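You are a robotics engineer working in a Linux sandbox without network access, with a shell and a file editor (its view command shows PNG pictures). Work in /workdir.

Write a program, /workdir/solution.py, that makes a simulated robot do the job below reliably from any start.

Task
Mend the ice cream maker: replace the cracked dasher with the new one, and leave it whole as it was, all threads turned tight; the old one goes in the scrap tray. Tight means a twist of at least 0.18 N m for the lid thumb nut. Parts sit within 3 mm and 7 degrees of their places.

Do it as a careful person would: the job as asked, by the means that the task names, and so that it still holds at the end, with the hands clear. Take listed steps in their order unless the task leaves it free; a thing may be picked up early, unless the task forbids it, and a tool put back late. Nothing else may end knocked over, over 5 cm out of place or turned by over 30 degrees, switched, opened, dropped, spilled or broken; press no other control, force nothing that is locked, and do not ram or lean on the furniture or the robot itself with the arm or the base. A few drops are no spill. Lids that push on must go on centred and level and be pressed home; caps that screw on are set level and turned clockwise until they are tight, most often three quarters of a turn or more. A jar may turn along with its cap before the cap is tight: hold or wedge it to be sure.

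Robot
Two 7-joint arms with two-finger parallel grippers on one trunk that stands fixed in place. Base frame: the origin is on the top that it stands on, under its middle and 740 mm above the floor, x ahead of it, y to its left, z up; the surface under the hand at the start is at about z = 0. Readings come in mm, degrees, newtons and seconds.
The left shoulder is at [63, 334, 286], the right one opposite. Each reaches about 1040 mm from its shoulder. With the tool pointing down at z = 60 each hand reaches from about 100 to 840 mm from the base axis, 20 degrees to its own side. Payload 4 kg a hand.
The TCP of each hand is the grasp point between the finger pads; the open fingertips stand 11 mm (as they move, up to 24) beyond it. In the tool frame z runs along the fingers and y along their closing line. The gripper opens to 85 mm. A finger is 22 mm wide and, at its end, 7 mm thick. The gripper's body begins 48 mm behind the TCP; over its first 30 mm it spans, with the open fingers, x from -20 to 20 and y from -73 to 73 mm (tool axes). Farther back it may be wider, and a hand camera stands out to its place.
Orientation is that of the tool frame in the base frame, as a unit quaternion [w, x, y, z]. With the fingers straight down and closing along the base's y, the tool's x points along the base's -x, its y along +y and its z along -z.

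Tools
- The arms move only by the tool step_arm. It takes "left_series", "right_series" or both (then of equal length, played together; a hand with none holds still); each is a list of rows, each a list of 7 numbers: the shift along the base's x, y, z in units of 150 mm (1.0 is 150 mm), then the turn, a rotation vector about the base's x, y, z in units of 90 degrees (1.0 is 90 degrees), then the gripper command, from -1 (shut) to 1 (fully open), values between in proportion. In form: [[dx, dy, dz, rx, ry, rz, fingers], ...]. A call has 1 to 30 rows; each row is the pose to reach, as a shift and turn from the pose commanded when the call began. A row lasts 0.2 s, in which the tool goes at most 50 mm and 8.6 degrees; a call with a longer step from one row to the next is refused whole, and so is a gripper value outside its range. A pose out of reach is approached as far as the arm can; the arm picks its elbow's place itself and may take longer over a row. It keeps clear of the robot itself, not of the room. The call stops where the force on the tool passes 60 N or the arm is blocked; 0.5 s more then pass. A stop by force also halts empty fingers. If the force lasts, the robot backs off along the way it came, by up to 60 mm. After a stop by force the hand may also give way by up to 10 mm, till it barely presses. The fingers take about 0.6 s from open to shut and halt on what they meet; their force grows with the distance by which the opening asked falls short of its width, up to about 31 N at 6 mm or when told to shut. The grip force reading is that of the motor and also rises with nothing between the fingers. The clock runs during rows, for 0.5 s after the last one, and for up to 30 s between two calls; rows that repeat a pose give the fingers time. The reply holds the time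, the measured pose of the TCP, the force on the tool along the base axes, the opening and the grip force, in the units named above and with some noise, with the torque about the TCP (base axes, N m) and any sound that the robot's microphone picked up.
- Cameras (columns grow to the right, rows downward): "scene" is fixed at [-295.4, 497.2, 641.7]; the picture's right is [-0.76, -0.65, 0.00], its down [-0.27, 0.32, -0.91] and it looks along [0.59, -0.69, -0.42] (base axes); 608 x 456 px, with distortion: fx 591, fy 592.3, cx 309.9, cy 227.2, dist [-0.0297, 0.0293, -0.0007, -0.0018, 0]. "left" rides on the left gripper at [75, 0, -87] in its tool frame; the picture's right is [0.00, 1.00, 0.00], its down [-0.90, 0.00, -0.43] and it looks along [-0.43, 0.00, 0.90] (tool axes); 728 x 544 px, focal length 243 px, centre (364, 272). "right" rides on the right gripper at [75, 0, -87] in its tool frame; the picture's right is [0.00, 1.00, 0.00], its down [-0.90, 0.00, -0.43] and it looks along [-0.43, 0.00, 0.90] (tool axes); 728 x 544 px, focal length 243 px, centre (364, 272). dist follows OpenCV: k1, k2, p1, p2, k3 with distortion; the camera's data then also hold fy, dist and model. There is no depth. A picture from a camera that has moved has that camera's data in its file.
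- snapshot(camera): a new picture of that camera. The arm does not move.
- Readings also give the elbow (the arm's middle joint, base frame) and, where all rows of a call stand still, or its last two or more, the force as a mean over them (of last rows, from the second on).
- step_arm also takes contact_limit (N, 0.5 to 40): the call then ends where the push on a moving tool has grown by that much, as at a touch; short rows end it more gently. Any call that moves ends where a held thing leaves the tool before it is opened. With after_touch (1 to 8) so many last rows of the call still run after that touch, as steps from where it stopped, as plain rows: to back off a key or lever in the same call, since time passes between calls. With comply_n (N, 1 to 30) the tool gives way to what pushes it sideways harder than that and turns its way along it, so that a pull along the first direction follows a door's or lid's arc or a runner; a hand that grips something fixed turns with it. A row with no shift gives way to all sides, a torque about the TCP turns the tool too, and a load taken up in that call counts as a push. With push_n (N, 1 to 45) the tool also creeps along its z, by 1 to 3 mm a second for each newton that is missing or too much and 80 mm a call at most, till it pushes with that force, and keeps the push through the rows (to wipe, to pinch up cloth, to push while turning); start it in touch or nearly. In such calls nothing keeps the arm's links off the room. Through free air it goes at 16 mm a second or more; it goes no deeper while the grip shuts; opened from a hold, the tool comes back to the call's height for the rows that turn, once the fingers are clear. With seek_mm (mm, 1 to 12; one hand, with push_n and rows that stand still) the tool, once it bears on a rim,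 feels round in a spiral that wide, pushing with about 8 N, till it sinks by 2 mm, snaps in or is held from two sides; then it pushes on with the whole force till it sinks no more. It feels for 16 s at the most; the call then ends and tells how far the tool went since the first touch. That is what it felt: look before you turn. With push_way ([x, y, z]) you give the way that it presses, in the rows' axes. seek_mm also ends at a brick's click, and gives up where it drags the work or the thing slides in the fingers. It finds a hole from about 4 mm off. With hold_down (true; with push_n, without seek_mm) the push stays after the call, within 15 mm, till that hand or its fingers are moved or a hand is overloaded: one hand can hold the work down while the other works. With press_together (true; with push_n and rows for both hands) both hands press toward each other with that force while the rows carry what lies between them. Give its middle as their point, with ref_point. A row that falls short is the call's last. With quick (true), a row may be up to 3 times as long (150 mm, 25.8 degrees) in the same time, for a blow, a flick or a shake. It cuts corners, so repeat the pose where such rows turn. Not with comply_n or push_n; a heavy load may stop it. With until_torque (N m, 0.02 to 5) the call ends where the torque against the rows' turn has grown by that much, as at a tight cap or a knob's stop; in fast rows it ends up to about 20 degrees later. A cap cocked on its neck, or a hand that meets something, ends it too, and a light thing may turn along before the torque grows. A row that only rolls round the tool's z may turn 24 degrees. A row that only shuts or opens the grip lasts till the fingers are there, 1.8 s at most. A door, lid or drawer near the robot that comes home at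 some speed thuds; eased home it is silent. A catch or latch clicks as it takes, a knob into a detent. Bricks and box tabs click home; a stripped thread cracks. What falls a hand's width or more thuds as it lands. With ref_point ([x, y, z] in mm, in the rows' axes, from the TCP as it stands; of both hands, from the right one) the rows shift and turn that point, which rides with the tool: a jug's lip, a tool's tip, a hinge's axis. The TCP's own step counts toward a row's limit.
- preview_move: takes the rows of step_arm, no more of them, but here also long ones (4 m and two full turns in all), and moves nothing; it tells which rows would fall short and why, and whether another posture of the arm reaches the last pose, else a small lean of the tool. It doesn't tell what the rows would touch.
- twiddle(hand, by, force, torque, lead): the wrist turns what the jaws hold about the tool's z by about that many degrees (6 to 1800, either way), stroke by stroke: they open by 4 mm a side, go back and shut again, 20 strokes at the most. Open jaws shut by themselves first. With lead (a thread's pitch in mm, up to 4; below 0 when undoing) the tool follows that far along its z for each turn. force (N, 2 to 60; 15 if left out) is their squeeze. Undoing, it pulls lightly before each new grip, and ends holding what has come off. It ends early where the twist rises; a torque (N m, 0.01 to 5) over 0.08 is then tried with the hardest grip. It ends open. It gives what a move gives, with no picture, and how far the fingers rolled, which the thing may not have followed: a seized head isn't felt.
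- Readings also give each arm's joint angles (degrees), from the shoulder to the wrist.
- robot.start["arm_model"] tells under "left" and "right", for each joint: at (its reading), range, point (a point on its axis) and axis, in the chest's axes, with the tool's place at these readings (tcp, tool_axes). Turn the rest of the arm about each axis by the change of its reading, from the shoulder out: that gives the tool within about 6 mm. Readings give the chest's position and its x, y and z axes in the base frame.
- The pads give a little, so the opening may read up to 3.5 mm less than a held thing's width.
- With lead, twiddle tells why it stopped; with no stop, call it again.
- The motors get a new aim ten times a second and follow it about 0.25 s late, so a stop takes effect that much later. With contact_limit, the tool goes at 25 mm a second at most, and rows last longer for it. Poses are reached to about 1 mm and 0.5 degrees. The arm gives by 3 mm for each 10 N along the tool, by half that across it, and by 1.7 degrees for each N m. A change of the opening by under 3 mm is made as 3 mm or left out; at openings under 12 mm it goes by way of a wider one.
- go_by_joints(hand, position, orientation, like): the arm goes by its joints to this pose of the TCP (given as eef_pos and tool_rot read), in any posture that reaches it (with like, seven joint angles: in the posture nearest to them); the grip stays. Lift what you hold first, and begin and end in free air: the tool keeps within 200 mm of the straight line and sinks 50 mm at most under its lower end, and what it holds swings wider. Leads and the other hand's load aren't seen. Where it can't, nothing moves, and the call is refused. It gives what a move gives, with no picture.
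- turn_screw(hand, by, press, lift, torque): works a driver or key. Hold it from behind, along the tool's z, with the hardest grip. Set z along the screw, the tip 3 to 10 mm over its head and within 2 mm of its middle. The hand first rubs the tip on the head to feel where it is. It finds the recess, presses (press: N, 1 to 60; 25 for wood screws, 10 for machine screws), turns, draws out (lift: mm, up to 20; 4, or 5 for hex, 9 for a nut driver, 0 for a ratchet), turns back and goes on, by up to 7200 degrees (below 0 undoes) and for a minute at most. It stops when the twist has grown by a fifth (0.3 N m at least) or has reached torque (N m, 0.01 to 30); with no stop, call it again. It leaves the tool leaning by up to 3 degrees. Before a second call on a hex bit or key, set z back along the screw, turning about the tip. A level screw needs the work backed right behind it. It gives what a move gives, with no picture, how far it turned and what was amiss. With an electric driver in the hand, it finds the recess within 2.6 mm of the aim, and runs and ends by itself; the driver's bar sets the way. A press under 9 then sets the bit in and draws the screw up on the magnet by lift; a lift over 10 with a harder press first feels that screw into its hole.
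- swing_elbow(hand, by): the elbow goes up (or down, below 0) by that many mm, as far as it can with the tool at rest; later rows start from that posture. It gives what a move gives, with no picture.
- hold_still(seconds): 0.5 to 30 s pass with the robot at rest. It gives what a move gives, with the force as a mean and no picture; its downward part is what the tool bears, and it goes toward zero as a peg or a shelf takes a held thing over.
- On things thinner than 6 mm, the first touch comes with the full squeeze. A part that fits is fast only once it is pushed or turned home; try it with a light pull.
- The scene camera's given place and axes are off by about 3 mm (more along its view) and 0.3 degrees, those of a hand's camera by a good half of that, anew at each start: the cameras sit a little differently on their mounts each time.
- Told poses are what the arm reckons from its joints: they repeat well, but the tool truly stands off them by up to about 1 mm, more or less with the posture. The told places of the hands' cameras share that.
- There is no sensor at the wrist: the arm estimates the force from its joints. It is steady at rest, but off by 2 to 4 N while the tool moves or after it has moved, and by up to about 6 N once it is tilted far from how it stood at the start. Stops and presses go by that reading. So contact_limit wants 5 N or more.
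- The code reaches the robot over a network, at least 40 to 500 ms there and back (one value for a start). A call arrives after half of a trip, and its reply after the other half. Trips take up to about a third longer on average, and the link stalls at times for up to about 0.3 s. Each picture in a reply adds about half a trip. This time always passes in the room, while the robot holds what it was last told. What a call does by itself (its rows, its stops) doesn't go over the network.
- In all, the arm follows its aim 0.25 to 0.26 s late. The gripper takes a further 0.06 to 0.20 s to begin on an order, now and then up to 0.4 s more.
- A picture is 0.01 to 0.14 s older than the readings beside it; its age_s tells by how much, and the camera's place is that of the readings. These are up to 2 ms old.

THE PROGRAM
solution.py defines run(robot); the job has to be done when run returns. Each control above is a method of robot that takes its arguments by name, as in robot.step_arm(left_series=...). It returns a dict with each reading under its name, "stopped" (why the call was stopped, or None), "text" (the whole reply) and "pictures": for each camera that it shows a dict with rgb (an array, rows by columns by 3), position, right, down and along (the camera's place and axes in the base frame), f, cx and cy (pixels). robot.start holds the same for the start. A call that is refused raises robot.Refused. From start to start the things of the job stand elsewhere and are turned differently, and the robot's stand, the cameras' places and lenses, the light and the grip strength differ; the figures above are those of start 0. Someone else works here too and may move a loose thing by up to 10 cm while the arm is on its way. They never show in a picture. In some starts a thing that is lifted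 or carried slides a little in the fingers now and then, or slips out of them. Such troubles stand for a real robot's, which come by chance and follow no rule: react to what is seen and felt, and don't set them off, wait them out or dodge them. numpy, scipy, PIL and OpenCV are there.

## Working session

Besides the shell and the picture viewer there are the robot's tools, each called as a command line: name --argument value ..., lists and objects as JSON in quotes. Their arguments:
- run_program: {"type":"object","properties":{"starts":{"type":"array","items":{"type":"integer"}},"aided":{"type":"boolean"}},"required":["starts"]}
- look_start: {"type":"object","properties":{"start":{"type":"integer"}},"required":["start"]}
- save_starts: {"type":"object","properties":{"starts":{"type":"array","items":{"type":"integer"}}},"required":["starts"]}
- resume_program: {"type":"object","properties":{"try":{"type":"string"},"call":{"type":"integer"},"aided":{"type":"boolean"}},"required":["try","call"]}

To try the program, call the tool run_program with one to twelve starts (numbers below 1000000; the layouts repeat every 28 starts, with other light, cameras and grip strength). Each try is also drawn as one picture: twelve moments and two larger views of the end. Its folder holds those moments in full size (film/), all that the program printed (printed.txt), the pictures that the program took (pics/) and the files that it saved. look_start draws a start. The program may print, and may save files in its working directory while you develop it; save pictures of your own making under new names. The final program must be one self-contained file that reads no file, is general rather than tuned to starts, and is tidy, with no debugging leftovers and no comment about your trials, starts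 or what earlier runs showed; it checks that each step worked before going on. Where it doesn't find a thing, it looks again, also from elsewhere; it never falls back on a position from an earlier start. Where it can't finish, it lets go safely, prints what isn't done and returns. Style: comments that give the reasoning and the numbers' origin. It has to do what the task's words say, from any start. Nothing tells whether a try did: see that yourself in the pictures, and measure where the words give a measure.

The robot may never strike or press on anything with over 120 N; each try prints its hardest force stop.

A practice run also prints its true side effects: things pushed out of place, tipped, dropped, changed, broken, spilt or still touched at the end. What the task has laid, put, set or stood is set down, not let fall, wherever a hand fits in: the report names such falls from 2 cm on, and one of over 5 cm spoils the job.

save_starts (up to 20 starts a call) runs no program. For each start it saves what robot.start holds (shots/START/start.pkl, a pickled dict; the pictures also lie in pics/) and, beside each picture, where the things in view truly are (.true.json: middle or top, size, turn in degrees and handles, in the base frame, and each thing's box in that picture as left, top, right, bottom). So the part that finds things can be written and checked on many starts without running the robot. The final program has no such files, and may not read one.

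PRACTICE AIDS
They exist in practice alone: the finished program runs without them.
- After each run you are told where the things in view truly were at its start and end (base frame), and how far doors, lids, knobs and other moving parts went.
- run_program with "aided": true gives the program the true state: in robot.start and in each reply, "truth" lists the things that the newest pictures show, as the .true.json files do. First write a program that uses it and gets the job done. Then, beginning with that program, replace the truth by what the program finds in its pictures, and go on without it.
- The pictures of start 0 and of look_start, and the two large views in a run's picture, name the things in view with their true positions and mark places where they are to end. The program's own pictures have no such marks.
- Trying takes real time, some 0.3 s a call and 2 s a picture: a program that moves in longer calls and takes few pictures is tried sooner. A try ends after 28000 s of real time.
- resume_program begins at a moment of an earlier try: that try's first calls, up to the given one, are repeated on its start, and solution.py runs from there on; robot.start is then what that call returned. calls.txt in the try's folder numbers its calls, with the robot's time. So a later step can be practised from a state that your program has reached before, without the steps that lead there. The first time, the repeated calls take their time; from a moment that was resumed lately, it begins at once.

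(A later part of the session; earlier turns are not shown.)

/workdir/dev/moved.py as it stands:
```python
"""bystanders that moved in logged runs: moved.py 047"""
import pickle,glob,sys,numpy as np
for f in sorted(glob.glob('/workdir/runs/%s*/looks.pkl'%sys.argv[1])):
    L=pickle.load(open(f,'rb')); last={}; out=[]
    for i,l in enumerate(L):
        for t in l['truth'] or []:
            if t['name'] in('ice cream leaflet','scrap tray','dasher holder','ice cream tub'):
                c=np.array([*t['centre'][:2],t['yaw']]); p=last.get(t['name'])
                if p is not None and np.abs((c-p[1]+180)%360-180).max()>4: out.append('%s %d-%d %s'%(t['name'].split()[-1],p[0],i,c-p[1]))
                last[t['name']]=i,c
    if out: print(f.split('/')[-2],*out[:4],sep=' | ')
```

run_program --starts '[90,95,96,97,98,99,100,101,102,103,104,105]' --aided true

```text
start 90: the program ran to its end; ended at 958 s after 474 calls; force stops 0; side effects: none; picture: runs/048_start90/film.png
truly, at the start (base frame, mm): ice cream tub middle [263.0, -194.0, 68.0], turned -127.0 degrees; new dasher middle [242.0, -398.0, 82.0], turned -115.0 degrees; ice cream lid middle [263.0, -194.0, 134.0], turned -127.0 degrees; ice cream crank middle [249.0, -212.0, 176.0], turned -127.0 degrees; lid thumb nut middle [315.0, -123.0, 132.0], turned -127.0 degrees; cracked dasher middle [263.0, -194.0, 94.0], turned -127.0 degrees; scrap top [291.0, 178.0, 4.0], turned -65.0 degrees; ice cream leaflet middle [538.0, -245.0, 133.0], turned -101.0 degrees; dasher holder middle [242.0, -398.0, 11.0], turned -115.0 degrees; scrap tray middle [291.0, 178.0, 15.0], turned -65.0 degrees
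truly, at the end (base frame, mm): ice cream tub middle [261.0, -193.0, 68.0], turned -130.0 degrees; new dasher middle [261.0, -192.0, 94.0], turned -130.0 degrees; ice cream lid middle [262.0, -192.0, 134.0], turned -130.0 degrees; ice cream crank middle [246.0, -209.0, 176.0], turned -131.0 degrees; lid thumb nut middle [318.0, -125.0, 131.0], turned 163.0 degrees; lid thumb nut middle [204.0, -260.0, 131.0], turned -171.0 degrees; cracked dasher middle [291.0, 177.0, 9.0], turned 25.0 degrees; scrap top [291.0, 178.0, 4.0], turned -65.0 degrees; dasher holder middle [242.0, -398.0, 11.0], turned -115.0 degrees; ice cream leaflet middle [538.0, -245.0, 133.0], turned -101.0 degrees; scrap tray middle [291.0, 178.0, 15.0], turned -65.0 degrees
t 958.0

start 95: the program ran to its end; ended at 753 s after 404 calls; force stops 0; side effects: none; picture: runs/048_start95/film.png
truly, at the start (base frame, mm): ice cream tub middle [369.0, -402.0, 68.0], turned -73.0 degrees; new dasher middle [106.0, -487.0, 82.0], turned -106.0 degrees; ice cream lid middle [369.0, -402.0, 134.0], turned -73.0 degrees; ice cream crank middle [376.0, -423.0, 176.0], turned -73.0 degrees; lid thumb nut middle [344.0, -317.0, 132.0], turned -73.0 degrees; lid thumb nut middle [395.0, -486.0, 132.0], turned -73.0 degrees; cracked dasher middle [369.0, -402.0, 94.0], turned -73.0 degrees; scrap top [337.0, -142.0, 4.0], turned 98.0 degrees; ice cream leaflet middle [631.0, -186.0, 133.0], turned -92.0 degrees; scrap tray middle [337.0, -142.0, 15.0], turned 98.0 degrees
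truly, at the end (base frame, mm): ice cream tub middle [369.0, -401.0, 68.0], turned -75.0 degrees; new dasher middle [369.0, -401.0, 94.0], turned -74.0 degrees; ice cream lid middle [369.0, -401.0, 134.0], turned -74.0 degrees; ice cream crank middle [375.0, -423.0, 176.0], turned -74.0 degrees; lid thumb nut middle [346.0, -317.0, 131.0], turned -160.0 degrees; lid thumb nut middle [393.0, -486.0, 131.0], turned -101.0 degrees; cracked dasher middle [324.0, -148.0, 9.0], turned -143.0 degrees; scrap top [335.0, -142.0, 4.0], turned 98.0 degrees; scrap tray middle [335.0, -142.0, 15.0], turned 98.0 degrees; dasher holder middle [106.0, -487.0, 11.0], turned -106.0 degrees; ice cream leaflet middle [631.0, -186.0, 133.0], turned -92.0 degrees
t 753.3

start 96: the program ran to its end; ended at 776 s after 400 calls; force stops 0; side effects: none; picture: runs/048_start96/film.png
truly, at the start (base frame, mm): ice cream tub middle [283.0, -307.0, 68.0], turned -159.0 degrees; new dasher middle [144.0, -518.0, 82.0], turned -88.0 degrees; ice cream lid middle [283.0, -307.0, 134.0], turned -159.0 degrees; ice cream crank middle [262.0, -315.0, 176.0], turned -159.0 degrees; lid thumb nut middle [365.0, -275.0, 132.0], turned -159.0 degrees; lid thumb nut middle [201.0, -338.0, 132.0], turned -159.0 degrees; cracked dasher middle [283.0, -307.0, 94.0], turned -159.0 degrees; scrap top [278.0, -69.0, 4.0], turned -97.0 degrees; ice cream leaflet middle [588.0, -205.0, 133.0], turned -82.0 degrees; dasher holder middle [144.0, -518.0, 11.0], turned -88.0 degrees; scrap tray middle [278.0, -69.0, 15.0], turned -97.0 degrees
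truly, at the end (base frame, mm): ice cream tub middle [283.0, -307.0, 68.0], turned -159.0 degrees; new dasher middle [283.0, -306.0, 94.0], turned -159.0 degrees; ice cream lid middle [283.0, -306.0, 134.0], turned -158.0 degrees; ice cream crank middle [262.0, -314.0, 176.0], turned -159.0 degrees; lid thumb nut middle [365.0, -274.0, 131.0], turned 134.0 degrees; lid thumb nut middle [201.0, -339.0, 131.0], turned 83.0 degrees; cracked dasher middle [279.0, -69.0, 9.0], turned -7.0 degrees; scrap top [278.0, -69.0, 4.0], turned -97.0 degrees; scrap tray middle [278.0, -69.0, 15.0], turned -97.0 degrees; dasher holder middle [144.0, -518.0, 11.0], turned -88.0 degrees; ice cream leaflet middle [588.0, -205.0, 133.0], turned -82.0 degrees
t 776.3

start 97: the program ran to its end; ended at 843 s after 397 calls; force stops 0; side effects: none; picture: runs/048_start97/film.png
truly, at the start (base frame, mm): ice cream tub middle [223.0, -149.0, 68.0], turned -76.0 degrees; new dasher middle [236.0, -366.0, 82.0], turned -55.0 degrees; ice cream lid middle [223.0, -149.0, 134.0], turned -76.0 degrees; ice cream crank middle [229.0, -171.0, 176.0], turned -76.0 degrees; lid thumb nut middle [203.0, -64.0, 132.0], turned -76.0 degrees; lid thumb nut middle [244.0, -235.0, 132.0], turned -76.0 degrees; cracked dasher middle [223.0, -149.0, 94.0], turned -76.0 degrees; scrap top [325.0, 120.0, 4.0], turned -118.0 degrees; ice cream leaflet middle [628.0, -168.0, 133.0], turned -94.0 degrees; scrap tray middle [325.0, 120.0, 15.0], turned -118.0 degrees; dasher holder middle [236.0, -366.0, 11.0], turned -55.0 degrees
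truly, at the end (base frame, mm): ice cream tub middle [223.0, -149.0, 68.0], turned -77.0 degrees; new dasher middle [223.0, -149.0, 94.0], turned -72.0 degrees; ice cream lid middle [223.0, -148.0, 134.0], turned -77.0 degrees; ice cream crank middle [230.0, -170.0, 176.0], turned -72.0 degrees; lid thumb nut middle [203.0, -64.0, 131.0], turned -123.0 degrees; lid thumb nut middle [244.0, -235.0, 131.0], turned -134.0 degrees; cracked dasher middle [325.0, 119.0, 9.0], turned -28.0 degrees; scrap top [325.0, 120.0, 4.0], turned -118.0 degrees; dasher holder middle [236.0, -366.0, 11.0], turned -55.0 degrees; scrap tray middle [325.0, 120.0, 15.0], turned -118.0 degrees; ice cream leaflet middle [628.0, -168.0, 133.0], turned -94.0 degrees
Trying to put on the lid: the lid slipped out of the fingers.
t 843.1

start 98: the program ran to its end; ended at 742 s after 401 calls; force stops 0; side effects: none; picture: runs/048_start98/film.png
truly, at the start (base frame, mm): ice cream tub middle [365.0, -149.0, 68.0], turned -164.0 degrees; new dasher middle [336.0, -422.0, 82.0], turned -110.0 degrees; ice cream lid middle [365.0, -149.0, 134.0], turned -164.0 degrees; ice cream crank middle [343.0, -155.0, 176.0], turned -164.0 degrees; lid thumb nut middle [450.0, -125.0, 132.0], turned -164.0 degrees; lid thumb nut middle [281.0, -173.0, 132.0], turned -164.0 degrees; cracked dasher middle [365.0, -149.0, 94.0], turned -164.0 degrees; scrap top [410.0, 152.0, 4.0], turned -127.0 degrees; scrap tray middle [410.0, 152.0, 15.0], turned -127.0 degrees; dasher holder middle [336.0, -422.0, 11.0], turned -110.0 degrees; ice cream leaflet middle [617.0, -198.0, 133.0], turned -91.0 degrees
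truly, at the end (base frame, mm): ice cream tub middle [365.0, -150.0, 68.0], turned -165.0 degrees; new dasher middle [365.0, -149.0, 94.0], turned 15.0 degrees; ice cream lid middle [365.0, -150.0, 134.0], turned -165.0 degrees; ice cream crank middle [343.0, -156.0, 176.0], turned -164.0 degrees; lid thumb nut middle [450.0, -126.0, 131.0], turned 141.0 degrees; lid thumb nut middle [280.0, -173.0, 131.0], turned 131.0 degrees; cracked dasher middle [409.0, 151.0, 9.0], turned 143.0 degrees; scrap top [410.0, 152.0, 4.0], turned -127.0 degrees; ice cream leaflet middle [617.0, -198.0, 133.0], turned -91.0 degrees; dasher holder middle [336.0, -422.0, 11.0], turned -110.0 degrees; scrap tray middle [410.0, 152.0, 15.0], turned -127.0 degrees
t 741.7

start 99: the program ran to its end; ended at 915 s after 497 calls; force stops 0; side effects: none; picture: runs/048_start99/film.png
truly, at the start (base frame, mm): ice cream tub middle [246.0, -167.0, 68.0], turned -152.0 degrees; new dasher middle [390.0, -413.0, 82.0], turned -62.0 degrees; ice cream lid middle [246.0, -167.0, 134.0], turned -152.0 degrees; ice cream crank middle [226.0, -177.0, 176.0], turned -152.0 degrees; lid thumb nut middle [323.0, -125.0, 132.0], turned -152.0 degrees; lid thumb nut middle [168.0, -208.0, 132.0], turned -152.0 degrees; cracked dasher middle [246.0, -167.0, 94.0], turned -152.0 degrees; scrap top [521.0, 189.0, 4.0], turned -78.0 degrees; dasher holder middle [390.0, -413.0, 11.0], turned -62.0 degrees; ice cream leaflet middle [633.0, -216.0, 133.0], turned -77.0 degrees; scrap tray middle [521.0, 189.0, 15.0], turned -78.0 degrees
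truly, at the end (base frame, mm): ice cream tub middle [245.0, -166.0, 68.0], turned -153.0 degrees; new dasher middle [245.0, -167.0, 94.0], turned 27.0 degrees; ice cream lid middle [246.0, -167.0, 134.0], turned -153.0 degrees; ice cream crank middle [225.0, -178.0, 176.0], turned -152.0 degrees; lid thumb nut middle [323.0, -126.0, 131.0], turned 142.0 degrees; lid thumb nut middle [166.0, -206.0, 131.0], turned -132.0 degrees; cracked dasher middle [520.0, 188.0, 9.0], turned -169.0 degrees; scrap top [521.0, 189.0, 4.0], turned -78.0 degrees; dasher holder middle [390.0, -413.0, 11.0], turned -62.0 degrees; ice cream leaflet middle [633.0, -216.0, 133.0], turned -77.0 degrees
Trying to take off the crank: the crank slipped out of the fingers.
t 914.6

start 100: the program ran to its end; ended at 744 s after 396 calls; force stops 0; side effects: none; picture: runs/048_start100/film.png
truly, at the start (base frame, mm): ice cream tub middle [240.0, -137.0, 68.0], turned -80.0 degrees; new dasher middle [241.0, -328.0, 82.0], turned -107.0 degrees; ice cream lid middle [240.0, -137.0, 134.0], turned -80.0 degrees; ice cream crank middle [244.0, -159.0, 176.0], turned -80.0 degrees; lid thumb nut middle [225.0, -50.0, 132.0], turned -80.0 degrees; lid thumb nut middle [255.0, -223.0, 132.0], turned -80.0 degrees; cracked dasher middle [240.0, -137.0, 94.0], turned -80.0 degrees; scrap top [465.0, 196.0, 4.0], turned -107.0 degrees; ice cream leaflet middle [531.0, -175.0, 133.0], turned -72.0 degrees; scrap tray middle [465.0, 196.0, 15.0], turned -107.0 degrees; dasher holder middle [241.0, -328.0, 11.0], turned -107.0 degrees
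truly, at the end (base frame, mm): ice cream tub middle [240.0, -137.0, 68.0], turned -80.0 degrees; new dasher middle [240.0, -137.0, 94.0], turned -80.0 degrees; ice cream lid middle [241.0, -137.0, 134.0], turned -80.0 degrees; ice cream crank middle [244.0, -159.0, 176.0], turned -80.0 degrees; lid thumb nut middle [225.0, -50.0, 131.0], turned -130.0 degrees; lid thumb nut middle [255.0, -224.0, 131.0], turned -92.0 degrees; cracked dasher middle [464.0, 195.0, 9.0], turned 162.0 degrees; scrap top [465.0, 196.0, 4.0], turned -107.0 degrees; dasher holder middle [241.0, -328.0, 11.0], turned -107.0 degrees; ice cream leaflet middle [531.0, -175.0, 133.0], turned -72.0 degrees
t 744.3

start 101: the program ran to its end; ended at 891 s after 428 calls; force stops 0; side effects: none; picture: runs/048_start101/film.png
truly, at the start (base frame, mm): ice cream tub middle [312.0, -168.0, 68.0], turned -112.0 degrees; new dasher middle [399.0, -411.0, 82.0], turned -88.0 degrees; ice cream lid middle [312.0, -168.0, 134.0], turned -112.0 degrees; ice cream crank middle [304.0, -189.0, 176.0], turned -112.0 degrees; lid thumb nut middle [345.0, -86.0, 132.0], turned -112.0 degrees; lid thumb nut middle [280.0, -249.0, 132.0], turned -112.0 degrees; cracked dasher middle [312.0, -168.0, 94.0], turned -112.0 degrees; scrap top [495.0, 130.0, 4.0], turned -87.0 degrees; ice cream leaflet middle [590.0, -267.0, 133.0], turned -80.0 degrees; dasher holder middle [399.0, -411.0, 11.0], turned -88.0 degrees; scrap tray middle [495.0, 130.0, 15.0], turned -87.0 degrees
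truly, at the end (base frame, mm): ice cream tub middle [312.0, -168.0, 68.0], turned -111.0 degrees; new dasher middle [313.0, -168.0, 94.0], turned -111.0 degrees; ice cream lid middle [312.0, -168.0, 134.0], turned -111.0 degrees; ice cream crank middle [305.0, -189.0, 176.0], turned -111.0 degrees; lid thumb nut middle [345.0, -86.0, 131.0], turned -167.0 degrees; lid thumb nut middle [280.0, -250.0, 131.0], turned -161.0 degrees; cracked dasher middle [496.0, 131.0, 9.0], turned 2.0 degrees; scrap top [495.0, 130.0, 4.0], turned -87.0 degrees; ice cream leaflet middle [590.0, -267.0, 133.0], turned -80.0 degrees; dasher holder middle [399.0, -411.0, 11.0], turned -88.0 degrees; scrap tray middle [495.0, 130.0, 15.0], turned -87.0 degrees
Trying to put on the crank: the crank slipped out of the fingers.
t 890.6

start 102: the program ran to its end; ended at 889 s after 440 calls; force stops 0; side effects: none; picture: runs/048_start102/film.png
truly, at the start (base frame, mm): ice cream tub middle [286.0, -247.0, 68.0], turned -136.0 degrees; new dasher middle [370.0, -525.0, 82.0], turned -67.0 degrees; ice cream lid middle [286.0, -247.0, 134.0], turned -136.0 degrees; ice cream crank middle [270.0, -263.0, 176.0], turned -136.0 degrees; lid thumb nut middle [350.0, -186.0, 132.0], turned -136.0 degrees; lid thumb nut middle [223.0, -308.0, 132.0], turned -136.0 degrees; cracked dasher middle [286.0, -247.0, 94.0], turned -136.0 degrees; scrap top [357.0, 132.0, 4.0], turned -59.0 degrees; ice cream leaflet middle [607.0, -275.0, 133.0], turned -109.0 degrees; dasher holder middle [370.0, -525.0, 11.0], turned -67.0 degrees; scrap tray middle [357.0, 132.0, 15.0], turned -59.0 degrees
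truly, at the end (base frame, mm): ice cream tub middle [286.0, -248.0, 68.0], turned -136.0 degrees; new dasher middle [287.0, -248.0, 94.0], turned -136.0 degrees; ice cream lid middle [287.0, -248.0, 134.0], turned -136.0 degrees; ice cream crank middle [271.0, -264.0, 176.0], turned -136.0 degrees; lid thumb nut middle [350.0, -187.0, 131.0], turned 137.0 degrees; lid thumb nut middle [223.0, -309.0, 131.0], turned 139.0 degrees; cracked dasher middle [356.0, 131.0, 9.0], turned 30.0 degrees; scrap top [357.0, 132.0, 4.0], turned -59.0 degrees; ice cream leaflet middle [607.0, -275.0, 133.0], turned -109.0 degrees; dasher holder middle [370.0, -525.0, 11.0], turned -67.0 degrees
Trying to put on the crank: the crank slipped out of the fingers.
t 889.0

start 103: the program ran to its end; ended at 803 s after 397 calls; force stops 0; side effects: none; picture: runs/048_start103/film.png
truly, at the start (base frame, mm): ice cream tub middle [317.0, -168.0, 68.0], turned -61.0 degrees; new dasher middle [285.0, -412.0, 82.0], turned -65.0 degrees; ice cream lid middle [317.0, -168.0, 134.0], turned -61.0 degrees; ice cream crank middle [328.0, -187.0, 176.0], turned -61.0 degrees; lid thumb nut middle [274.0, -91.0, 132.0], turned -61.0 degrees; lid thumb nut middle [360.0, -244.0, 132.0], turned -61.0 degrees; cracked dasher middle [317.0, -168.0, 94.0], turned -61.0 degrees; scrap top [313.0, 196.0, 4.0], turned -112.0 degrees; dasher holder middle [285.0, -412.0, 11.0], turned -65.0 degrees; ice cream leaflet middle [646.0, -158.0, 133.0], turned -84.0 degrees; scrap tray middle [313.0, 196.0, 15.0], turned -112.0 degrees
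truly, at the end (base frame, mm): ice cream tub middle [316.0, -168.0, 68.0], turned -61.0 degrees; new dasher middle [316.0, -168.0, 94.0], turned -61.0 degrees; ice cream lid middle [316.0, -167.0, 134.0], turned -61.0 degrees; ice cream crank middle [327.0, -187.0, 176.0], turned -61.0 degrees; lid thumb nut middle [273.0, -91.0, 131.0], turned -114.0 degrees; lid thumb nut middle [359.0, -244.0, 131.0], turned -86.0 degrees; cracked dasher middle [314.0, 194.0, 9.0], turned -23.0 degrees; scrap top [313.0, 196.0, 4.0], turned -112.0 degrees; dasher holder middle [285.0, -412.0, 11.0], turned -65.0 degrees; ice cream leaflet middle [646.0, -158.0, 133.0], turned -84.0 degrees; scrap tray middle [313.0, 196.0, 15.0], turned -112.0 degrees
t 802.8

start 104: the program ran to its end; ended at 1274 s after 556 calls; force stops 0; side effects: none; picture: runs/048_start104/film.png
truly, at the start (base frame, mm): ice cream tub middle [522.0, 12.0, 68.0], turned 146.0 degrees; new dasher middle [268.0, 167.0, 82.0], turned 154.0 degrees; ice cream lid middle [522.0, 12.0, 134.0], turned 146.0 degrees; ice cream crank middle [503.0, 25.0, 176.0], turned 146.0 degrees; lid thumb nut middle [594.0, -38.0, 132.0], turned 146.0 degrees; lid thumb nut middle [449.0, 61.0, 132.0], turned 146.0 degrees; cracked dasher middle [522.0, 12.0, 94.0], turned 146.0 degrees; scrap top [854.0, 38.0, 4.0], turned -172.0 degrees; ice cream leaflet middle [469.0, -239.0, 133.0], turned 178.0 degrees; dasher holder middle [268.0, 167.0, 11.0], turned 154.0 degrees
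truly, at the end (base frame, mm): ice cream tub middle [521.0, 12.0, 68.0], turned 146.0 degrees; new dasher middle [522.0, 11.0, 94.0], turned 146.0 degrees; ice cream lid middle [522.0, 12.0, 134.0], turned 146.0 degrees; ice cream crank middle [504.0, 24.0, 176.0], turned 146.0 degrees; lid thumb nut middle [594.0, -38.0, 131.0], turned -26.0 degrees; lid thumb nut middle [448.0, 62.0, 131.0], turned 63.0 degrees; cracked dasher middle [853.0, 37.0, 9.0], turned 98.0 degrees; scrap top [854.0, 38.0, 4.0], turned -172.0 degrees; ice cream leaflet middle [469.0, -239.0, 133.0], turned 178.0 degrees; dasher holder middle [268.0, 167.0, 11.0], turned 154.0 degrees; scrap tray middle [854.0, 38.0, 15.0], turned -172.0 degrees
Trying to find the things: the scrap tray is not to be seen.
Trying to find the things: the scrap tray is not to be seen.
Trying to put on the crank: the crank is not where it was.
t 1274.1

start 105: the program ran to its end; ended at 1805 s after 966 calls; force stops 0; side effects: none; picture: runs/048_start105/film.png
truly, at the start (base frame, mm): ice cream tub middle [529.0, 43.0, 68.0], turned 138.0 degrees; new dasher middle [256.0, 144.0, 82.0], turned -178.0 degrees; ice cream lid middle [529.0, 43.0, 134.0], turned 138.0 degrees; ice cream crank middle [512.0, 59.0, 176.0], turned 138.0 degrees; lid thumb nut middle [594.0, -15.0, 132.0], turned 138.0 degrees; lid thumb nut middle [463.0, 102.0, 132.0], turned 138.0 degrees; cracked dasher middle [529.0, 43.0, 94.0], turned 138.0 degrees; scrap top [827.0, -2.0, 4.0], turned 176.0 degrees; ice cream leaflet middle [489.0, -263.0, 133.0], turned -175.0 degrees; dasher holder middle [256.0, 144.0, 11.0], turned -178.0 degrees
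truly, at the end (base frame, mm): ice cream tub middle [527.0, 43.0, 68.0], turned 139.0 degrees; new dasher middle [527.0, 43.0, 94.0], turned -42.0 degrees; ice cream lid middle [527.0, 43.0, 134.0], turned 139.0 degrees; ice cream crank middle [510.0, 58.0, 176.0], turned 138.0 degrees; lid thumb nut middle [593.0, -15.0, 131.0], turned 129.0 degrees; lid thumb nut middle [461.0, 102.0, 132.0], turned 92.0 degrees; cracked dasher middle [826.0, -2.0, 9.0], turned -94.0 degrees; scrap top [827.0, -2.0, 4.0], turned 176.0 degrees; ice cream leaflet middle [489.0, -263.0, 133.0], turned -175.0 degrees; dasher holder middle [256.0, 144.0, 11.0], turned -178.0 degrees; scrap tray middle [827.0, -2.0, 15.0], turned 176.0 degrees
Trying to screw the first thumb nut tight: the first thumb nut slipped out of the fingers.
Trying to screw the first thumb nut tight: the first thumb nut slipped out of the fingers.
Trying to screw the first thumb nut tight: the first thumb nut stops -2 mm off its seat.
Trying to screw the first thumb nut tight: the first thumb nut stops 13 mm off its seat.
Trying to screw the first thumb nut tight: the first thumb nut stops -0 mm off its seat.
Trying to screw the first thumb nut tight: the first thumb nut stops 12 mm off its seat.
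Trying to screw the first thumb nut tight: the first thumb nut stops -1 mm off its seat.
Trying to screw the first thumb nut tight: the first thumb nut stops 12 mm off its seat.
Trying to screw the second thumb nut tight: the second thumb nut slipped out of the fingers.
Trying to put on the crank: the crank has moved.
t 1804.6
```

```bash
cd /workdir; python3 dev/moved.py 048; bash dev/brief.sh 048 | grep -v "find dasher holder\|rolled \[\] set()" | cut -c1-170 | head -120
```

```text
## 048_start100 ['cpu 64.24561267899999']
## 048_start101 ['cpu 78.35336933']
    008 follow second thumb nut True 0.67 moved [ 0.  0. -0.] [-0.1  0.   0. ] true-est [-0.  -0.2  1. ] yaw -112/-111.7 tilt 0/0.1
    033 follow second thumb nut False 0.57 moved [0. 0. 0.] [0. 0. 0.] true-est [-0.8  0.3  1.1] yaw -131/-111.5 tilt 0/0.1
    put on the crank call 387  the crank slipped out of the fingers
    043 find crank 0.82 [284.3  55.9   0. ] true-est [-1.3 -0.3  1.5] yaw -132/-132.1 tilt 0/0.0
    046 find crank 0.86 [283.9  55.8  -0. ] true-est [-0.9 -0.2  1.5] yaw -132/-131.9 tilt 0/0.0
## 048_start102 ['cpu 79.125155175']
    put on the crank call 393  the crank slipped out of the fingers
    043 find crank 0.84 [312.4 -64.1   5.4] true-est [-0.3 -0.1  1.1] yaw -125/-125.4 tilt 18/18.0
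    046 find crank 0.84 [312.2 -63.8   5.4] true-est [-0.1 -0.4  1.1] yaw -125/-125.2 tilt 18/18.0
## 048_start103 ['cpu 64.230180269']
## 048_start104 ['cpu 206.47921161']
    001 find scrap tray 0.19
    001 find scrap tray 0.20
    003 find scrap tray 0.05
    004 find scrap tray 0.00
    005 find scrap tray 0.06
    006 find scrap tray 0.05
    007 find scrap tray 0.16
    008 find scrap tray 0.04
    009 find scrap tray 0.20
    010 find scrap tray 0.27
    011 find scrap tray 0.02
    012 find scrap tray 0.20
    013 find scrap tray 0.29
    find the things call 0  the scrap tray is not to be seen
    015 find scrap tray 0.30
    016 find scrap tray 0.08
    017 find scrap tray 0.04
    018 find scrap tray 0.06
    019 find scrap tray 0.02
    020 find scrap tray 0.03
    021 find scrap tray 0.07
    022 find scrap tray 0.02
    023 find scrap tray 0.02
    024 find scrap tray 0.22
    025 find scrap tray 0.32
    027 find scrap tray 0.06
    028 find scrap tray 0.16
    029 find scrap tray 0.07
    030 find scrap tray 0.05
    031 find scrap tray 0.06
    032 find scrap tray 0.25
    033 find scrap tray 0.36
    034 find scrap tray 0.05
    035 find scrap tray 0.05
    036 find scrap tray 0.51
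    037 find scrap tray 0.53 [850.8  38.7   0. ]
    039 find scrap tray 0.55 [851.5  38.4   0. ]
    039 find scrap tray 0.55 [852.1  38.2   0. ]
    screw the first thumb nut tight call 301 nudges 2
    screw the second thumb nut tight call 403 nudges 4
    085 follow crank False 0.00 moved [0. 0. 0.] [0. 0. 0.] true-est [ 18.7 -94.4   1.5] yaw -169/180.0 tilt 0/0.0
    put on the crank call 513  the crank is not where it was
    087 find crank 0.75 [657.5  61.5   0. ] true-est [ 0.5 -1.2  1.5] yaw -169/-169.0 tilt 0/0.0
    090 find crank 0.77 [657.8  61.    0. ] true-est [ 0.2 -0.6  1.5] yaw -169/-168.6 tilt 0/0.0
## 048_start105 ['cpu 175.084930961']
    001 find scrap tray 0.15
    001 find scrap tray 0.14
    003 find scrap tray 0.09
    004 find scrap tray 0.05
    005 find scrap tray 0.14
    006 find scrap tray 0.07
    007 find scrap tray 0.05
    008 find scrap tray 0.16
    009 find scrap tray 0.19
    010 find scrap tray 0.10
    011 find scrap tray 0.17
    012 find scrap tray 0.59 [820.8  -1.4   0. ] true-est [ 6.2 -0.6  0. ] yaw 176/-3.8 tilt 0/0.0
    026 follow scrap tray True 0.85 moved [ 5.4 -0.5  0.4] [ 0.   0.  -0.4] true-est [ 0.8 -0.1 -0.4] yaw 176/-4.1 tilt 0/0.0
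    screw the first thumb nut tight call 211  the first thumb nut slipped out of the fingers
    036 find first thumb nut 0.89 [393.1 -95.4  19.2]
    039 find first thumb nut 0.86 [399.  -90.9  20. ]
    044 follow first thumb nut True 0.64 moved [0.4 0.4 0.3] [-0.3  0.3 -0. ] true-est [ 0.1 -0.1  1.2] yaw 135/-117.6 tilt 91/90.3
    screw the first thumb nut tight call 211  the first thumb nut slipped out of the fingers
    049 find first thumb nut 0.90 [288.7  62.1  20. ] true-est [ 0.3 -0.1  1. ] yaw 180/-104.1 tilt 180/180.0
    052 find first thumb nut 0.86 [286.8  61.   -8.1] true-est [0.8 0.6 9.2] yaw 180/-4.2 tilt 180/8.9
    053 follow first thumb nut True 0.87 moved [ 0.3  0.  -0. ] [0. 0. 0.] true-est [0.5 0.6 9.2] yaw 180/-4.2 tilt 180/8.9
    054 follow first thumb nut True 0.68 moved [ 0.3 -0.2  0.2] [-0.1 -0.1  0. ] true-est [-0.3 -0.6  7.3] yaw -98/78.1 tilt 171/0.3
    055 follow first thumb nut True 0.75 moved [-0.1  0.1 -0. ] [0.2 0.2 0. ] true-est [ 0.2 -0.8  7.9] yaw -98/78.1 tilt 171/0.2
    screw the first thumb nut tight call 211  the first thumb nut stops -2 mm off its seat
    056 follow first thumb nut True 0.74 moved [-0.  -0.   0.1] [ 0.1 -0.1  0. ] true-est [-0.  -1.   7.7] yaw -176/0.1 tilt 171/0.1
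    059 follow first thumb nut False 0.56 moved [0. 0. 0.] [0. 0. 0.] true-est [ 0.7 -1.8  0.8] yaw -180/-1.5 tilt 180/0.1
    060 follow first thumb nut False 0.50 moved [0. 0. 0.] [0. 0. 0.] true-est [ 1.1 -2.6  0.5] yaw -180/-1.5 tilt 180/0.1
    061 follow first thumb nut False 0.59 moved [0. 0. 0.] [0. 0. 0.] true-est [ 1.3 -2.8  0.2] yaw -180/-1.5 tilt 180/0.1
    062 follow first thumb nut False 0.51 moved [0. 0. 0.] [0. 0. 0.] true-est [ 1.3 -2.1  0.2] yaw -180/-1.5 tilt 179/0.1
    063 follow first thumb nut False 0.44 moved [0. 0. 0.] [0. 0. 0.] true-est [ 1.7 -2.5 -0.3] yaw -180/-1.5 tilt 179/0.1
    064 follow first thumb nut False 0.51 moved [0. 0. 0.] [0. 0. 0.] true-est [ 0.5 -1.9 -0.2] yaw -180/-1.6 tilt 179/0.2
    065 follow first thumb nut False 0.55 moved [0. 0. 0.] [0. 0. 0.] true-est [ 1.  -3.1  0.1] yaw -180/-1.5 tilt 179/0.1
    066 follow first thumb nut True 0.62 moved [-0.8  1.6 -2. ] [2.6 1.7 0.1] true-est [ 2.  -4.   2.3] yaw -180/-1.4 tilt 179/3.2
    067 follow first thumb nut True 0.66 moved [-0.  -0.2 -0.7] [1.3 1.3 0.5] true-est [ 1.3 -3.1  3.1] yaw -180/-1.3 tilt 178/1.7
    screw the first thumb nut tight call 211  the first thumb nut stops 13 mm off its seat
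    068 follow first thumb nut True 0.69 moved [-0.  -0.1 -0. ] [-0.1  0.  -0. ] true-est [-1.2 -3.   3.4] yaw 140/-41.8 tilt 176/0.1
    069 follow first thumb nut True 0.69 moved [ 0.  -0.  -0.1] [ 0.1 -0.  -0. ] true-est [-1.2 -3.   3.1] yaw 140/-41.7 tilt 176/0.2
    070 follow first thumb nut True 0.66 moved [-0.  -0.  -0.1] [ 0. -0. -0.] true-est [-1.1 -2.7  2.9] yaw 140/-41.7 tilt 176/0.2
    071 follow first thumb nut True 0.69 moved [-0.  -0.1 -0. ] [-0.1  0.  -0. ] true-est [-0.5 -2.9  3. ] yaw 140/-41.7 tilt 177/0.1
    072 follow first thumb nut True 0.71 moved [ 0.   0.  -0.1] [ 0.1 -0.  -0. ] true-est [-0.6 -3.3  2.9] yaw 140/-41.7 tilt 177/0.1
    073 follow first thumb nut True 0.69 moved [-0.  -0.1 -0. ] [-0.  0. -0.] true-est [-1.2 -2.9  3.3] yaw 140/-41.7 tilt 177/0.1
    074 follow first thumb nut True 0.68 moved [-0.  -0.1  0. ] [-0.1  0.  -0. ] true-est [-0.5 -3.   4. ] yaw 140/-41.8 tilt 177/0.1
    075 follow first thumb nut True 0.67 moved [ 0.  0. -0.] [ 0.1 -0.   0. ] true-est [-0.6 -3.4  3.3] yaw 140/-41.8 tilt 177/0.1
    076 follow first thumb nut True 0.72 moved [-0. -0. -0.] [-0.  0. -0.] true-est [-0.4 -2.7  3.4] yaw 140/-41.8 tilt 177/0.1
    077 follow first thumb nut True 0.68 moved [-0.  -0.1 -0. ] [-0.1  0.  -0. ] true-est [-0.6 -2.3  3.4] yaw 140/-41.8 tilt 177/0.1
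    078 follow first thumb nut True 0.67 moved [-0.  -0.  -0.1] [-0.  0. -0.] true-est [-0.4 -3.2  3.6] yaw 140/-41.8 tilt 178/0.1
    079 follow first thumb nut True 0.70 moved [-0.  -0.1 -0. ] [-0.  0. -0.] true-est [-0.1 -3.   3.7] yaw 140/-41.8 tilt 178/0.1
    080 follow first thumb nut True 0.70 moved [ 0.   0.  -0.1] [ 0. -0. -0.] true-est [-0.7 -2.8  3.7] yaw 140/-41.8 tilt 178/0.1
    081 follow first thumb nut False 0.55 moved [0. 0. 0.] [0. 0. 0.] true-est [-0.5 -2.4  4.4] yaw 140/-41.8 tilt 180/0.2
    screw the first thumb nut tight call 211  the first thumb nut stops -0 mm off its seat
    082 follow first thumb nut True 0.77 moved [-0. -0. -0.] [-0.1  0.  -0. ] true-est [-0.6 -2.2  4.3] yaw 137/-44.8 tilt 178/0.3
    083 follow first thumb nut True 0.75 moved [ 0.4  1.2 -0. ] [ 0.  0. -0.] true-est [-0.4 -3.2  1. ] yaw 137/-45.0 tilt 180/0.0
    084 follow first thumb nut True 0.81 moved [ 1.2 -0.  -0. ] [0. 0. 0.] true-est [-1.6 -3.2  1. ] yaw 137/-45.0 tilt 180/0.0
    086 follow first thumb nut True 0.75 moved [-1.8  1.1 -2.6] [1.1 0.4 6. ] true-est [-1.8  0.9  5.3] yaw 64/-114.6 tilt 177/1.1
    screw the first thumb nut tight call 211  the first thumb nut stops 12 mm off its seat
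    087 follow first thumb nut True 0.75 moved [-0.   0.  -0.1] [0.  0.1 0. ] true-est [-1.5  0.6  5.6] yaw 78/-100.5 tilt 177/0.2
    088 follow first thumb nut True 0.74 moved [ 0.1 -0.  -0.1] [ 0.   0.1 -0. ] true-est [-1.9  0.8  6.1] yaw 78/-100.6 tilt 180/0.2
    screw the first thumb nut tight call 211  the first thumb nut stops -1 mm off its seat
    089 follow first thumb nut True 0.75 moved [0.  0.1 0. ] [ 0.2 -0.   0. ] true-est [0.9 2.2 5.6] yaw 3/-180.0 tilt 180/0.4
    090 follow first thumb nut True 0.77 moved [-0.  -1.4 -0. ] [0. 0. 0.] true-est [1.  3.4 1. ] yaw 3/-180.0 tilt 180/0.0
    091 follow first thumb nut True 0.74 moved [-1.7  0.3 -0. ] [0. 0. 0.] true-est [2.7 3.1 1. ] yaw 3/-180.0 tilt 180/0.0
    092 follow first thumb nut False 0.60 moved [0. 0. 0.] [0. 0. 0.] true-est [-2.9  1.2  0.6] yaw 103/-80.7 tilt 180/0.1
```

```bash
cd /workdir; bash dev/brief.sh 048 | grep -v "find dasher holder\|rolled \[\] set()" | cut -c1-170 | tail -n +121 | awk 'NR<8 || !/follow first thumb/' | head -70; grep -n "TWIST" runs/048_start105/log.txt | awk '{printf "%s/%s ", $3,$5}'
```

```text
    093 follow first thumb nut False 0.57 moved [0. 0. 0.] [0. 0. 0.] true-est [-3.5  1.8 -0.3] yaw 103/-80.1 tilt 180/0.1
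    094 follow first thumb nut False 0.56 moved [0. 0. 0.] [0. 0. 0.] true-est [-3.6  1.8  0.6] yaw 103/-80.1 tilt 180/0.1
    095 follow first thumb nut True 0.63 moved [ 2.2 -0.9 -0.8] [-2.4 -5.2 -1.1] true-est [-5.2  2.   1.3] yaw 103/-81.4 tilt 180/5.8
    096 follow first thumb nut True 0.63 moved [-0.3  0.1  0.1] [ 0.1  0.2 -0. ] true-est [-4.   1.9  1. ] yaw 104/-80.5 tilt 175/0.2
    097 follow first thumb nut True 0.61 moved [-0.1  0.  -0.1] [ 0.   0.1 -0. ] true-est [-4.3  1.7  1.7] yaw 104/-80.5 tilt 175/0.3
    098 follow first thumb nut True 0.64 moved [-0.1  0.  -0.1] [ 0.   0.1 -0. ] true-est [-3.8  1.3  1.9] yaw 104/-80.5 tilt 175/0.4
    099 follow first thumb nut True 0.65 moved [-0.   0.  -0.1] [ 0.  0. -0.] true-est [-4.6  1.6  1.6] yaw 104/-80.6 tilt 176/0.4
    screw the first thumb nut tight call 211  the first thumb nut stops 12 mm off its seat
    128 follow tub True 0.57 moved [-0.1 -0.1  0. ] [0.  0.  0.5] true-est [-0.3  0.6  0.6] yaw 139/139.1 tilt 0/0.0
    screw the first thumb nut tight call 211 nudges 54
    screw the second thumb nut tight call 760  the second thumb nut slipped out of the fingers
    133 find second thumb nut 0.85 [579.3 172.9  14. ] true-est [-0.2 -0.1  0. ] yaw -115/155.2 tilt 90/90.0
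    136 find second thumb nut 0.81 [578.7 173.5  14. ] true-est [ 0.5 -0.3  0. ] yaw -115/-51.0 tilt 90/90.0
    138 follow second thumb nut True 0.67 moved [-2.8  2.6 -0.4] [ 3.8  5.3 -1.6] true-est [ 1.7 -1.6  1.2] yaw 160/-46.8 tilt 3/6.7
    150 follow crank True 0.64 moved [ 6.8  2.9 -0.2] [  0.    0.  -19.6] true-est [-2.6  0.8 -1.3] yaw 161/160.1 tilt 18/0.0
    put on the crank call 891  the crank has moved
    151 follow crank True 0.67 moved [-0.6  0.3  0. ] [0.  0.  0.7] true-est [-1.9  0.7 -1.3] yaw 161/160.8 tilt 18/0.0
    put on the crank call 891 nudges 10
    rolled [] {'heard: thud stopped (left hand): the held thing left the tool; the commanded pose is now the measured one'}
## 048_start90 ['cpu 62.686916864']
## 048_start95 ['cpu 65.050705619']
    017 follow cracked dasher True 0.95 moved [-0.9  1.1 -6.6] [ 2.9  1.8 -0.1] true-est [ 0.4 -0.3  0.3] yaw -143/-142.5 tilt 77/77.7
## 048_start96 ['cpu 65.144353073']
    015 follow cracked dasher True 0.69 moved [ 0.2 -0.3  0.8] [-0.2  0.1  0.1] true-est [ 0.3 -0.5  0.9] yaw -7/-6.5 tilt 81/81.2
## 048_start97 ['cpu 77.490629931']
    put on the lid call 165  the lid slipped out of the fingers
    022 find lid 0.87 [ 401.6 -479.     0. ] true-est [ 1.4 -0.  -0. ] yaw -90/-90.2 tilt 0/0.0
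    025 find lid 0.81 [ 402.  -478.9    0. ] true-est [ 1.  -0.1 -0. ] yaw -90/-90.2 tilt 0/0.0
## 048_start98 ['cpu 64.06850952399999']
    001 find leaflet 0.50
## 048_start99 ['cpu 81.658438617']
    take off the crank call 6  the crank slipped out of the fingers
    004 find crank 0.82 [ 241.9 -166.6  167.1] true-est [-0.7  0.2  0.1] yaw -154/-152.5 tilt 61/59.2
    007 find crank 0.80 [ 241.6 -165.7  167.3] true-est [-0.7 -0.3 -0.1] yaw -154/-154.6 tilt 61/59.1
    screw the first thumb nut tight call 227 nudges 2
    screw the second thumb nut tight call 352 nudges 6
1060/0.09 1067/0.00 1074/-0.00 1081/0.34 1088/0.27 1095/0.41 1102/0.34 1109/0.21 1116/0.06 1123/0.36 1130/0.36 1137/0.39 1144/0.21 1151/0.05 1158/0.43 1060/-0.07 1067/0.00 1074/0.00 1081/0.00 1088/0.30 1095/0.21 1102/0.28 1109/0.34 1116/0.41 1123/0.34 1130/0.27 1137/0.00 1144/0.40 1151/0.34 
```

```bash
cd /workdir; cat dev/mont.py; cat dev/tfind2.py; cat dev/ds.py
```

```text
import sys
from PIL import Image, ImageDraw
def mont(files,out,cols=4,w=480,labels=None):
    ims=[Image.open(f).convert('RGB') if isinstance(f,str) else Image.fromarray(f) for f in files]
    h=int(w*ims[0].height/ims[0].width)
    rows=(len(ims)+cols-1)//cols
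    M=Image.new('RGB',(cols*w,rows*h))
    for i,im in enumerate(ims):
        im=im.resize((w,h),Image.LANCZOS)
        if labels: 
            d=ImageDraw.Draw(im); d.rectangle([0,0,7*len(str(labels[i]))+4,12],fill='black'); d.text((2,0),str(labels[i]),fill='yellow')
        M.paste(im,((i%cols)*w,(i//cols)*h))
    M.save(out)
if __name__=='__main__':
    mont(sys.argv[4:],sys.argv[1],int(sys.argv[2]),int(sys.argv[3]),[f[-28:] for f in sys.argv[4:]])
exec(open('/workdir/dev/ds.py').read())
k=int(sys.argv[1]); N=int(sys.argv[2]); I=list(map(int,sys.argv[3])); bad=np.zeros(4,int); n=0; t0=time.time()
for r in [r for p in ('024*','021*','019_start[35]','019_start14','017_start7','015*') for r in runs(p)][k::2]:
    V=r.start_views()+[r.get(i)[1] for i in (0,1)]; T=r.get(1)[0]; w=World(); w.table=table_outline(V); E=Eyes(None,w); o=[]
    V=[v for v in V if v.glare<.15] or V; n+=N
    for j,(t,tt) in enumerate(zip(w.bases,T.bases)):
        if tt.local is None: tt.local=E.find(t,V)
        for _ in range(N*(j in I)):
            p=E.find(t,V)
            if p is None: o.append('%d NONE'%j); bad[j]+=1; continue
            sh=max(f[0] for f in E.found if f[1] is p); d=difference(tt.pose,p)
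            e=norm(d[0]),abs(d[1][2] if t in(w.tub,w.leaflet) else (d[1][2]+90)%180-90)
            if e[0]>5 or e[1]>2: o.append('%d %.2f (%.0f %.0f)'%(j,sh,*e)); bad[j]+=1
        t.local=tt.local; t.lost=False
    if o: print('%-11s'%r.name,*o,flush=True)
print(bad,'of',n,'%.1f s each'%((time.time()-t0)/n/len(I)))
"""offline data set of logged looks"""
import sys,pickle,glob,time,os
sys.path.insert(0,'/workdir/dev')
_src=''.join(open(f).read() for f in sorted(glob.glob('/workdir/dev/src/[0-9]*.py')))
_f='/tmp/ds_src%d.py'%os.getpid(); open(_f,'w').write(_src); exec(compile(_src,_f,'exec'))
CC=float(os.environ.get('CC',.5))
np.set_printoptions(suppress=True,precision=2,linewidth=220)
NAMES = {'tub': 'ice cream tub', 'crank': 'ice cream crank', 'lid': 'ice cream lid', 'first thumb nut': 'lid thumb nut', 'second thumb nut': 'lid thumb nut','scrap tray': 'scrap', 'leaflet': 'ice cream leaflet'}
class A:
    def __init__(s,side): s.side=side; s.mount=CAMERA.copy()
def truth_of(thing,truth):
    c=[t for t in truth or [] if t['name']==NAMES.get(thing.name,thing.name)]
    if thing.root.local is not None: c.sort(key=lambda t:norm(np.array(t.get('centre',t.get('top')))-middle(thing)))
    return c[0] if c else None
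def middle(thing,pose=None): return apply(thing.pose if pose is None else pose,((thing.low+thing.high)/2)[None])[0]
def flat_pose(thing,t):
    P=shift(*t.get('centre',t.get('top')))@turn(z=t['yaw'])@shift(*-(thing.low+thing.high)/2); P[2,3]=0; return P
class Run:
    def __init__(s,d):
        s.d=d if d.startswith('/') else '/workdir/runs/'+d; s.name=s.d.split('/')[-1]
        s.looks=pickle.load(open(s.d+'/looks.pkl','rb')); s.start=pickle.load(open(s.d+'/start.pkl','rb'))
        class R: start=s.start
        s.arms={h:Arm(R,h) for h in('left','right')}
        for a in s.arms.values():
            a.off=np.zeros(3)
        t=s.start.get('truth'); s.t0=t['things'] if isinstance(t,dict) else t
        s.pose0={h:a.pose.copy() for h,a in s.arms.items()}
        f=s.d+'/mount%s.pkl'%CC
        if not os.path.exists(f):
            O={h:[mount_offset(v)] for (h,a),v in zip(s.arms.items(),s.start_views())}
            for i,l in enumerate(s.looks):
                if l['arms'][l['camera']][1]>84:
                    w,v,a=s.get(i); O[a.side].append(mount_offset(v))
            pickle.dump(O,open(f,'wb'))
        s.offsets=pickle.load(open(f,'rb'))
        for h,a in s.arms.items(): a.off=np.median(s.offsets[h],0)
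    def start_views(s):
        V=[]
        for h,a in s.arms.items(): a.read(s.start); V.append(View(s.start['pictures'][h],a,a.off))
        return V
    def get(s,i):
        l=s.looks[i]; w=World(); w.table=s.looks[-1]['table']; w.table=None if w.table is None else w.table[:,:2]
        for h,a in s.arms.items(): a.pose,a.gap,a.joints,a.opening=l['arms'][h][:4]; a.load=None
        by={t.name:t for t in w.bases+w.parts}; by.update(s.arms)
        for t in w.bases+w.parts:
            on,t.local=l['state'][t.name]; t.on=by.get(on)
            if on in s.arms: s.arms[on].load=t
        for t in w.bases:
            for tr in [k['truth'] for k in s.looks[i::-1]]+[k['truth'] for k in s.looks[:2]]+[s.t0]:
                tt=truth_of(t,tr)
                if tt: t.local=flat_pose(t,tt); break
        a=s.arms[l['camera']]
        v=View(dict(l['picture'],rgb=cv2.imread(s.d+'/'+l['file'])[...,::-1]),a,a.off)
        for t in w.bases+w.parts: t.lost=t.local is None
        return w,v,a
def runs(pat='01[5-9]*'):
    return [Run(d) for d in sorted(glob.glob('/workdir/runs/'+pat)) if os.path.exists(d+'/looks.pkl') and os.path.exists(d+'/start.pkl')]
def draw(view,items,k=3,margin=15,size=None):
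    """items: (points, colour)"""
    U=np.vstack([view.project(p) for p,c in items]); U=np.clip(U,0,[727,543])
    lo=np.maximum(U.min(0)-margin,0).astype(int); hi=np.minimum(U.max(0)+margin,[728,544]).astype(int)
    if size: k=min(size/max(hi-lo),6)
    im=cv2.resize(view.rgb[lo[1]:hi[1],lo[0]:hi[0]].astype(np.uint8),None,fx=k,fy=k,interpolation=cv2.INTER_CUBIC)
    for p,c in items:
        for u in (view.project(p)-lo+.5)*k-.5: cv2.circle(im,(int(u[0]*16),int(u[1]*16)),16,c,-1,cv2.LINE_AA,4)
    return im
def label(im,t):
    im=np.ascontiguousarray(im); cv2.putText(im,t,(2,11),0,.4,(0,0,0),3); cv2.putText(im,t,(2,11),0,.4,(255,255,0),1); return im
def paste(ims,out='/workdir/dev/m1.png',W=1600):
    from PIL import Image
    x=y=h=0; pos=[]
    for im in ims:
        if x+im.shape[1]>W and x>0: x=0;y+=h;h=0
        pos.append((x,y)); x+=im.shape[1]+4; h=max(h,im.shape[0]+4)
    M=Image.new('RGB',(max(p[0]+im.shape[1] for p,im in zip(pos,ims)),y+h))
    for p,im in zip(pos,ims): M.paste(Image.fromarray(im),p)
    M.save(out)
def overlay(S,v,pose,**k):
    p,o,c,_=S.visible(v,pose)
    if len(p)<2: return None
    a,off,cl=v.steps(p,o,c,2); ok=(abs(off)<1.5)&(cl>.25)
    return label(draw(v,[(p[ok],(0,255,0)),(p[~ok],(255,0,255))],**k),'%d/%d'%(ok.sum(),len(ok)))
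```

```bash
cd /workdir; R=runs/048_start104; python3 dev/mont.py dev/m1.png 3 460 $R/look000.png $R/look001.png $R/look010.png $R/look012.png $R/look013.png $R/look037.png; grep LOOK -B1 $R/log.txt | grep -v "^--" | head -28 | cut -c1-120; python3 - <<'P'
import pickle,numpy as np
L=pickle.load(open('/workdir/runs/048_start104/looks.pkl','rb'))
for i in (3,20,30,60): print(L[i]['table'].round().tolist())
P
```

```text
  3  12.8 l swing<travel<survey [340.5 199.7 389.8] [  0.    0.2 180. ] f [-0.7  0.7 -0.4] tz -0.24 gap 85.1 q [  6   0 
  4 LOOK look000.png left look<survey<step2
  5  23.1 r swing<travel<survey [ 339.6 -199.9  390. ] [  -0.    -0.1 -179.8] f [ 0.6  0.8 -0.9] tz 0.1 gap 85.1 q [  0 
  6 LOOK look001.png right look<survey<step2
  8  56.9 r swing<travel<go [ 199.5 -264.5  329.8] [  0.1   0.3 179.9] f [0.9 1.8 0.8] tz 0.05 gap 85.1 q [ 24 -22  -1 1
  9 LOOK look002.png right look<look_at<search
 11  62.5 r swing<travel<go [121.6 -47.6 330.1] [   0.1   -0.  -135. ] f [0.8 1.3 0.2] tz 0.07 gap 85.1 q [ 62  -2 -14 1
 12 LOOK look003.png right look<look_at<search
 13  67.4 r swing<travel<go [277.9  47.4 329.8] [   0.     0.1 -134.8] f [ 0.1  0.3 -1. ] tz 0.14 gap 85.1 q [ 60  17   
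 14 LOOK look004.png right look<look_at<search
 16  78.2 l swing<travel<go [122.4 452.5 330.4] [   0.3    0.1 -135.2] f [ 0.8  1.1 -2. ] tz -0.11 gap 85.1 q [-65 -25  
 17 LOOK look005.png left look<look_at<search
 20  89.9 r swing<travel<go [ 449.7 -265.1  329.9] [  0.    0.1 180. ] f [ 0.5  0.4 -0.3] tz 0.16 gap 85.1 q [ 9 12  0 8
 21 LOOK look006.png right look<look_at<search
 22  96.2 r swing<travel<go [449.9 -15.  329.9] [   0.     0.2 -179.9] f [-0.3 -0.3  0.5] tz 0.14 gap 85.1 q [ 38  26  -
 23 LOOK look007.png right look<look_at<search
 25 105.2 l swing<travel<go [449.8 234.7 329.5] [  -0.3   -0.1 -179.9] f [-1.1  2.2 -0.5] tz -0.11 gap 85.1 q [ 13  13  
 26 LOOK look008.png left look<look_at<search
 27 111.3 l swing<travel<go [371.2 453.4 330.2] [   0.2    0.1 -179.8] f [-0.7 -0.3 -1.1] tz -0.01 gap 85.1 q [-19   4  
 28 LOOK look009.png left look<look_at<search
 32 123.9 r swing<travel<go [ 544.4 -219.4  330.4] [  -0.1    0.  -135.1] f [-0.2  0.1 -0.3] tz 0.13 gap 85.1 q [13 26  
 33 LOOK look010.png right look<look_at<search
 34 129.1 r swing<travel<go [ 590.5 -124.9  330.1] [   0.     0.1 -135.1] f [ 0.1 -0.2  0.6] tz 0.12 gap 85.1 q [21 37 -
 35 LOOK look011.png right look<look_at<search
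 39 143.1 l swing<travel<go [589.5 124.4 329.7] [   0.1   -0.  -179.9] f [-0.9  1.1 -1.3] tz -0.17 gap 85.1 q [ 21  37  
 40 LOOK look012.png left look<look_at<search
 41 148.7 l swing<travel<go [589.3 375.5 329.8] [   0.2   -0.  -179.8] f [-0.2  1.1 -0.6] tz -0.27 gap 85.1 q [-5 31  1 
 42 LOOK look013.png left look<look_at<search
[[1040.0, -210.0], [1040.0, -10.0], [1020.0, 390.0], [950.0, 400.0], [790.0, 410.0], [140.0, 410.0], [52.0, 380.0], [13.0, 361.0], [-64.0, 29.0], [-64.0, -29.0], [13.0, -361.0], [100.0, -430.0], [180.0, -430.0], [930.0, -240.0]]
[[1040.0, -210.0], [1040.0, -10.0], [1020.0, 390.0], [950.0, 400.0], [790.0, 410.0], [140.0, 410.0], [52.0, 380.0], [13.0, 361.0], [-64.0, 29.0], [-64.0, -29.0], [13.0, -361.0], [100.0, -430.0], [180.0, -430.0], [930.0, -240.0]]
[[1040.0, -210.0], [1040.0, -10.0], [1020.0, 390.0], [950.0, 400.0], [790.0, 410.0], [140.0, 410.0], [52.0, 380.0], [13.0, 361.0], [-64.0, 29.0], [-64.0, -29.0], [13.0, -361.0], [100.0, -430.0], [180.0, -430.0], [930.0, -240.0]]
[[1040.0, -210.0], [1040.0, -10.0], [1020.0, 390.0], [950.0, 400.0], [790.0, 410.0], [140.0, 410.0], [52.0, 380.0], [13.0, 361.0], [-64.0, 29.0], [-64.0, -29.0], [13.0, -361.0], [90.0, -430.0], [180.0, -430.0], [930.0, -240.0]]
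```

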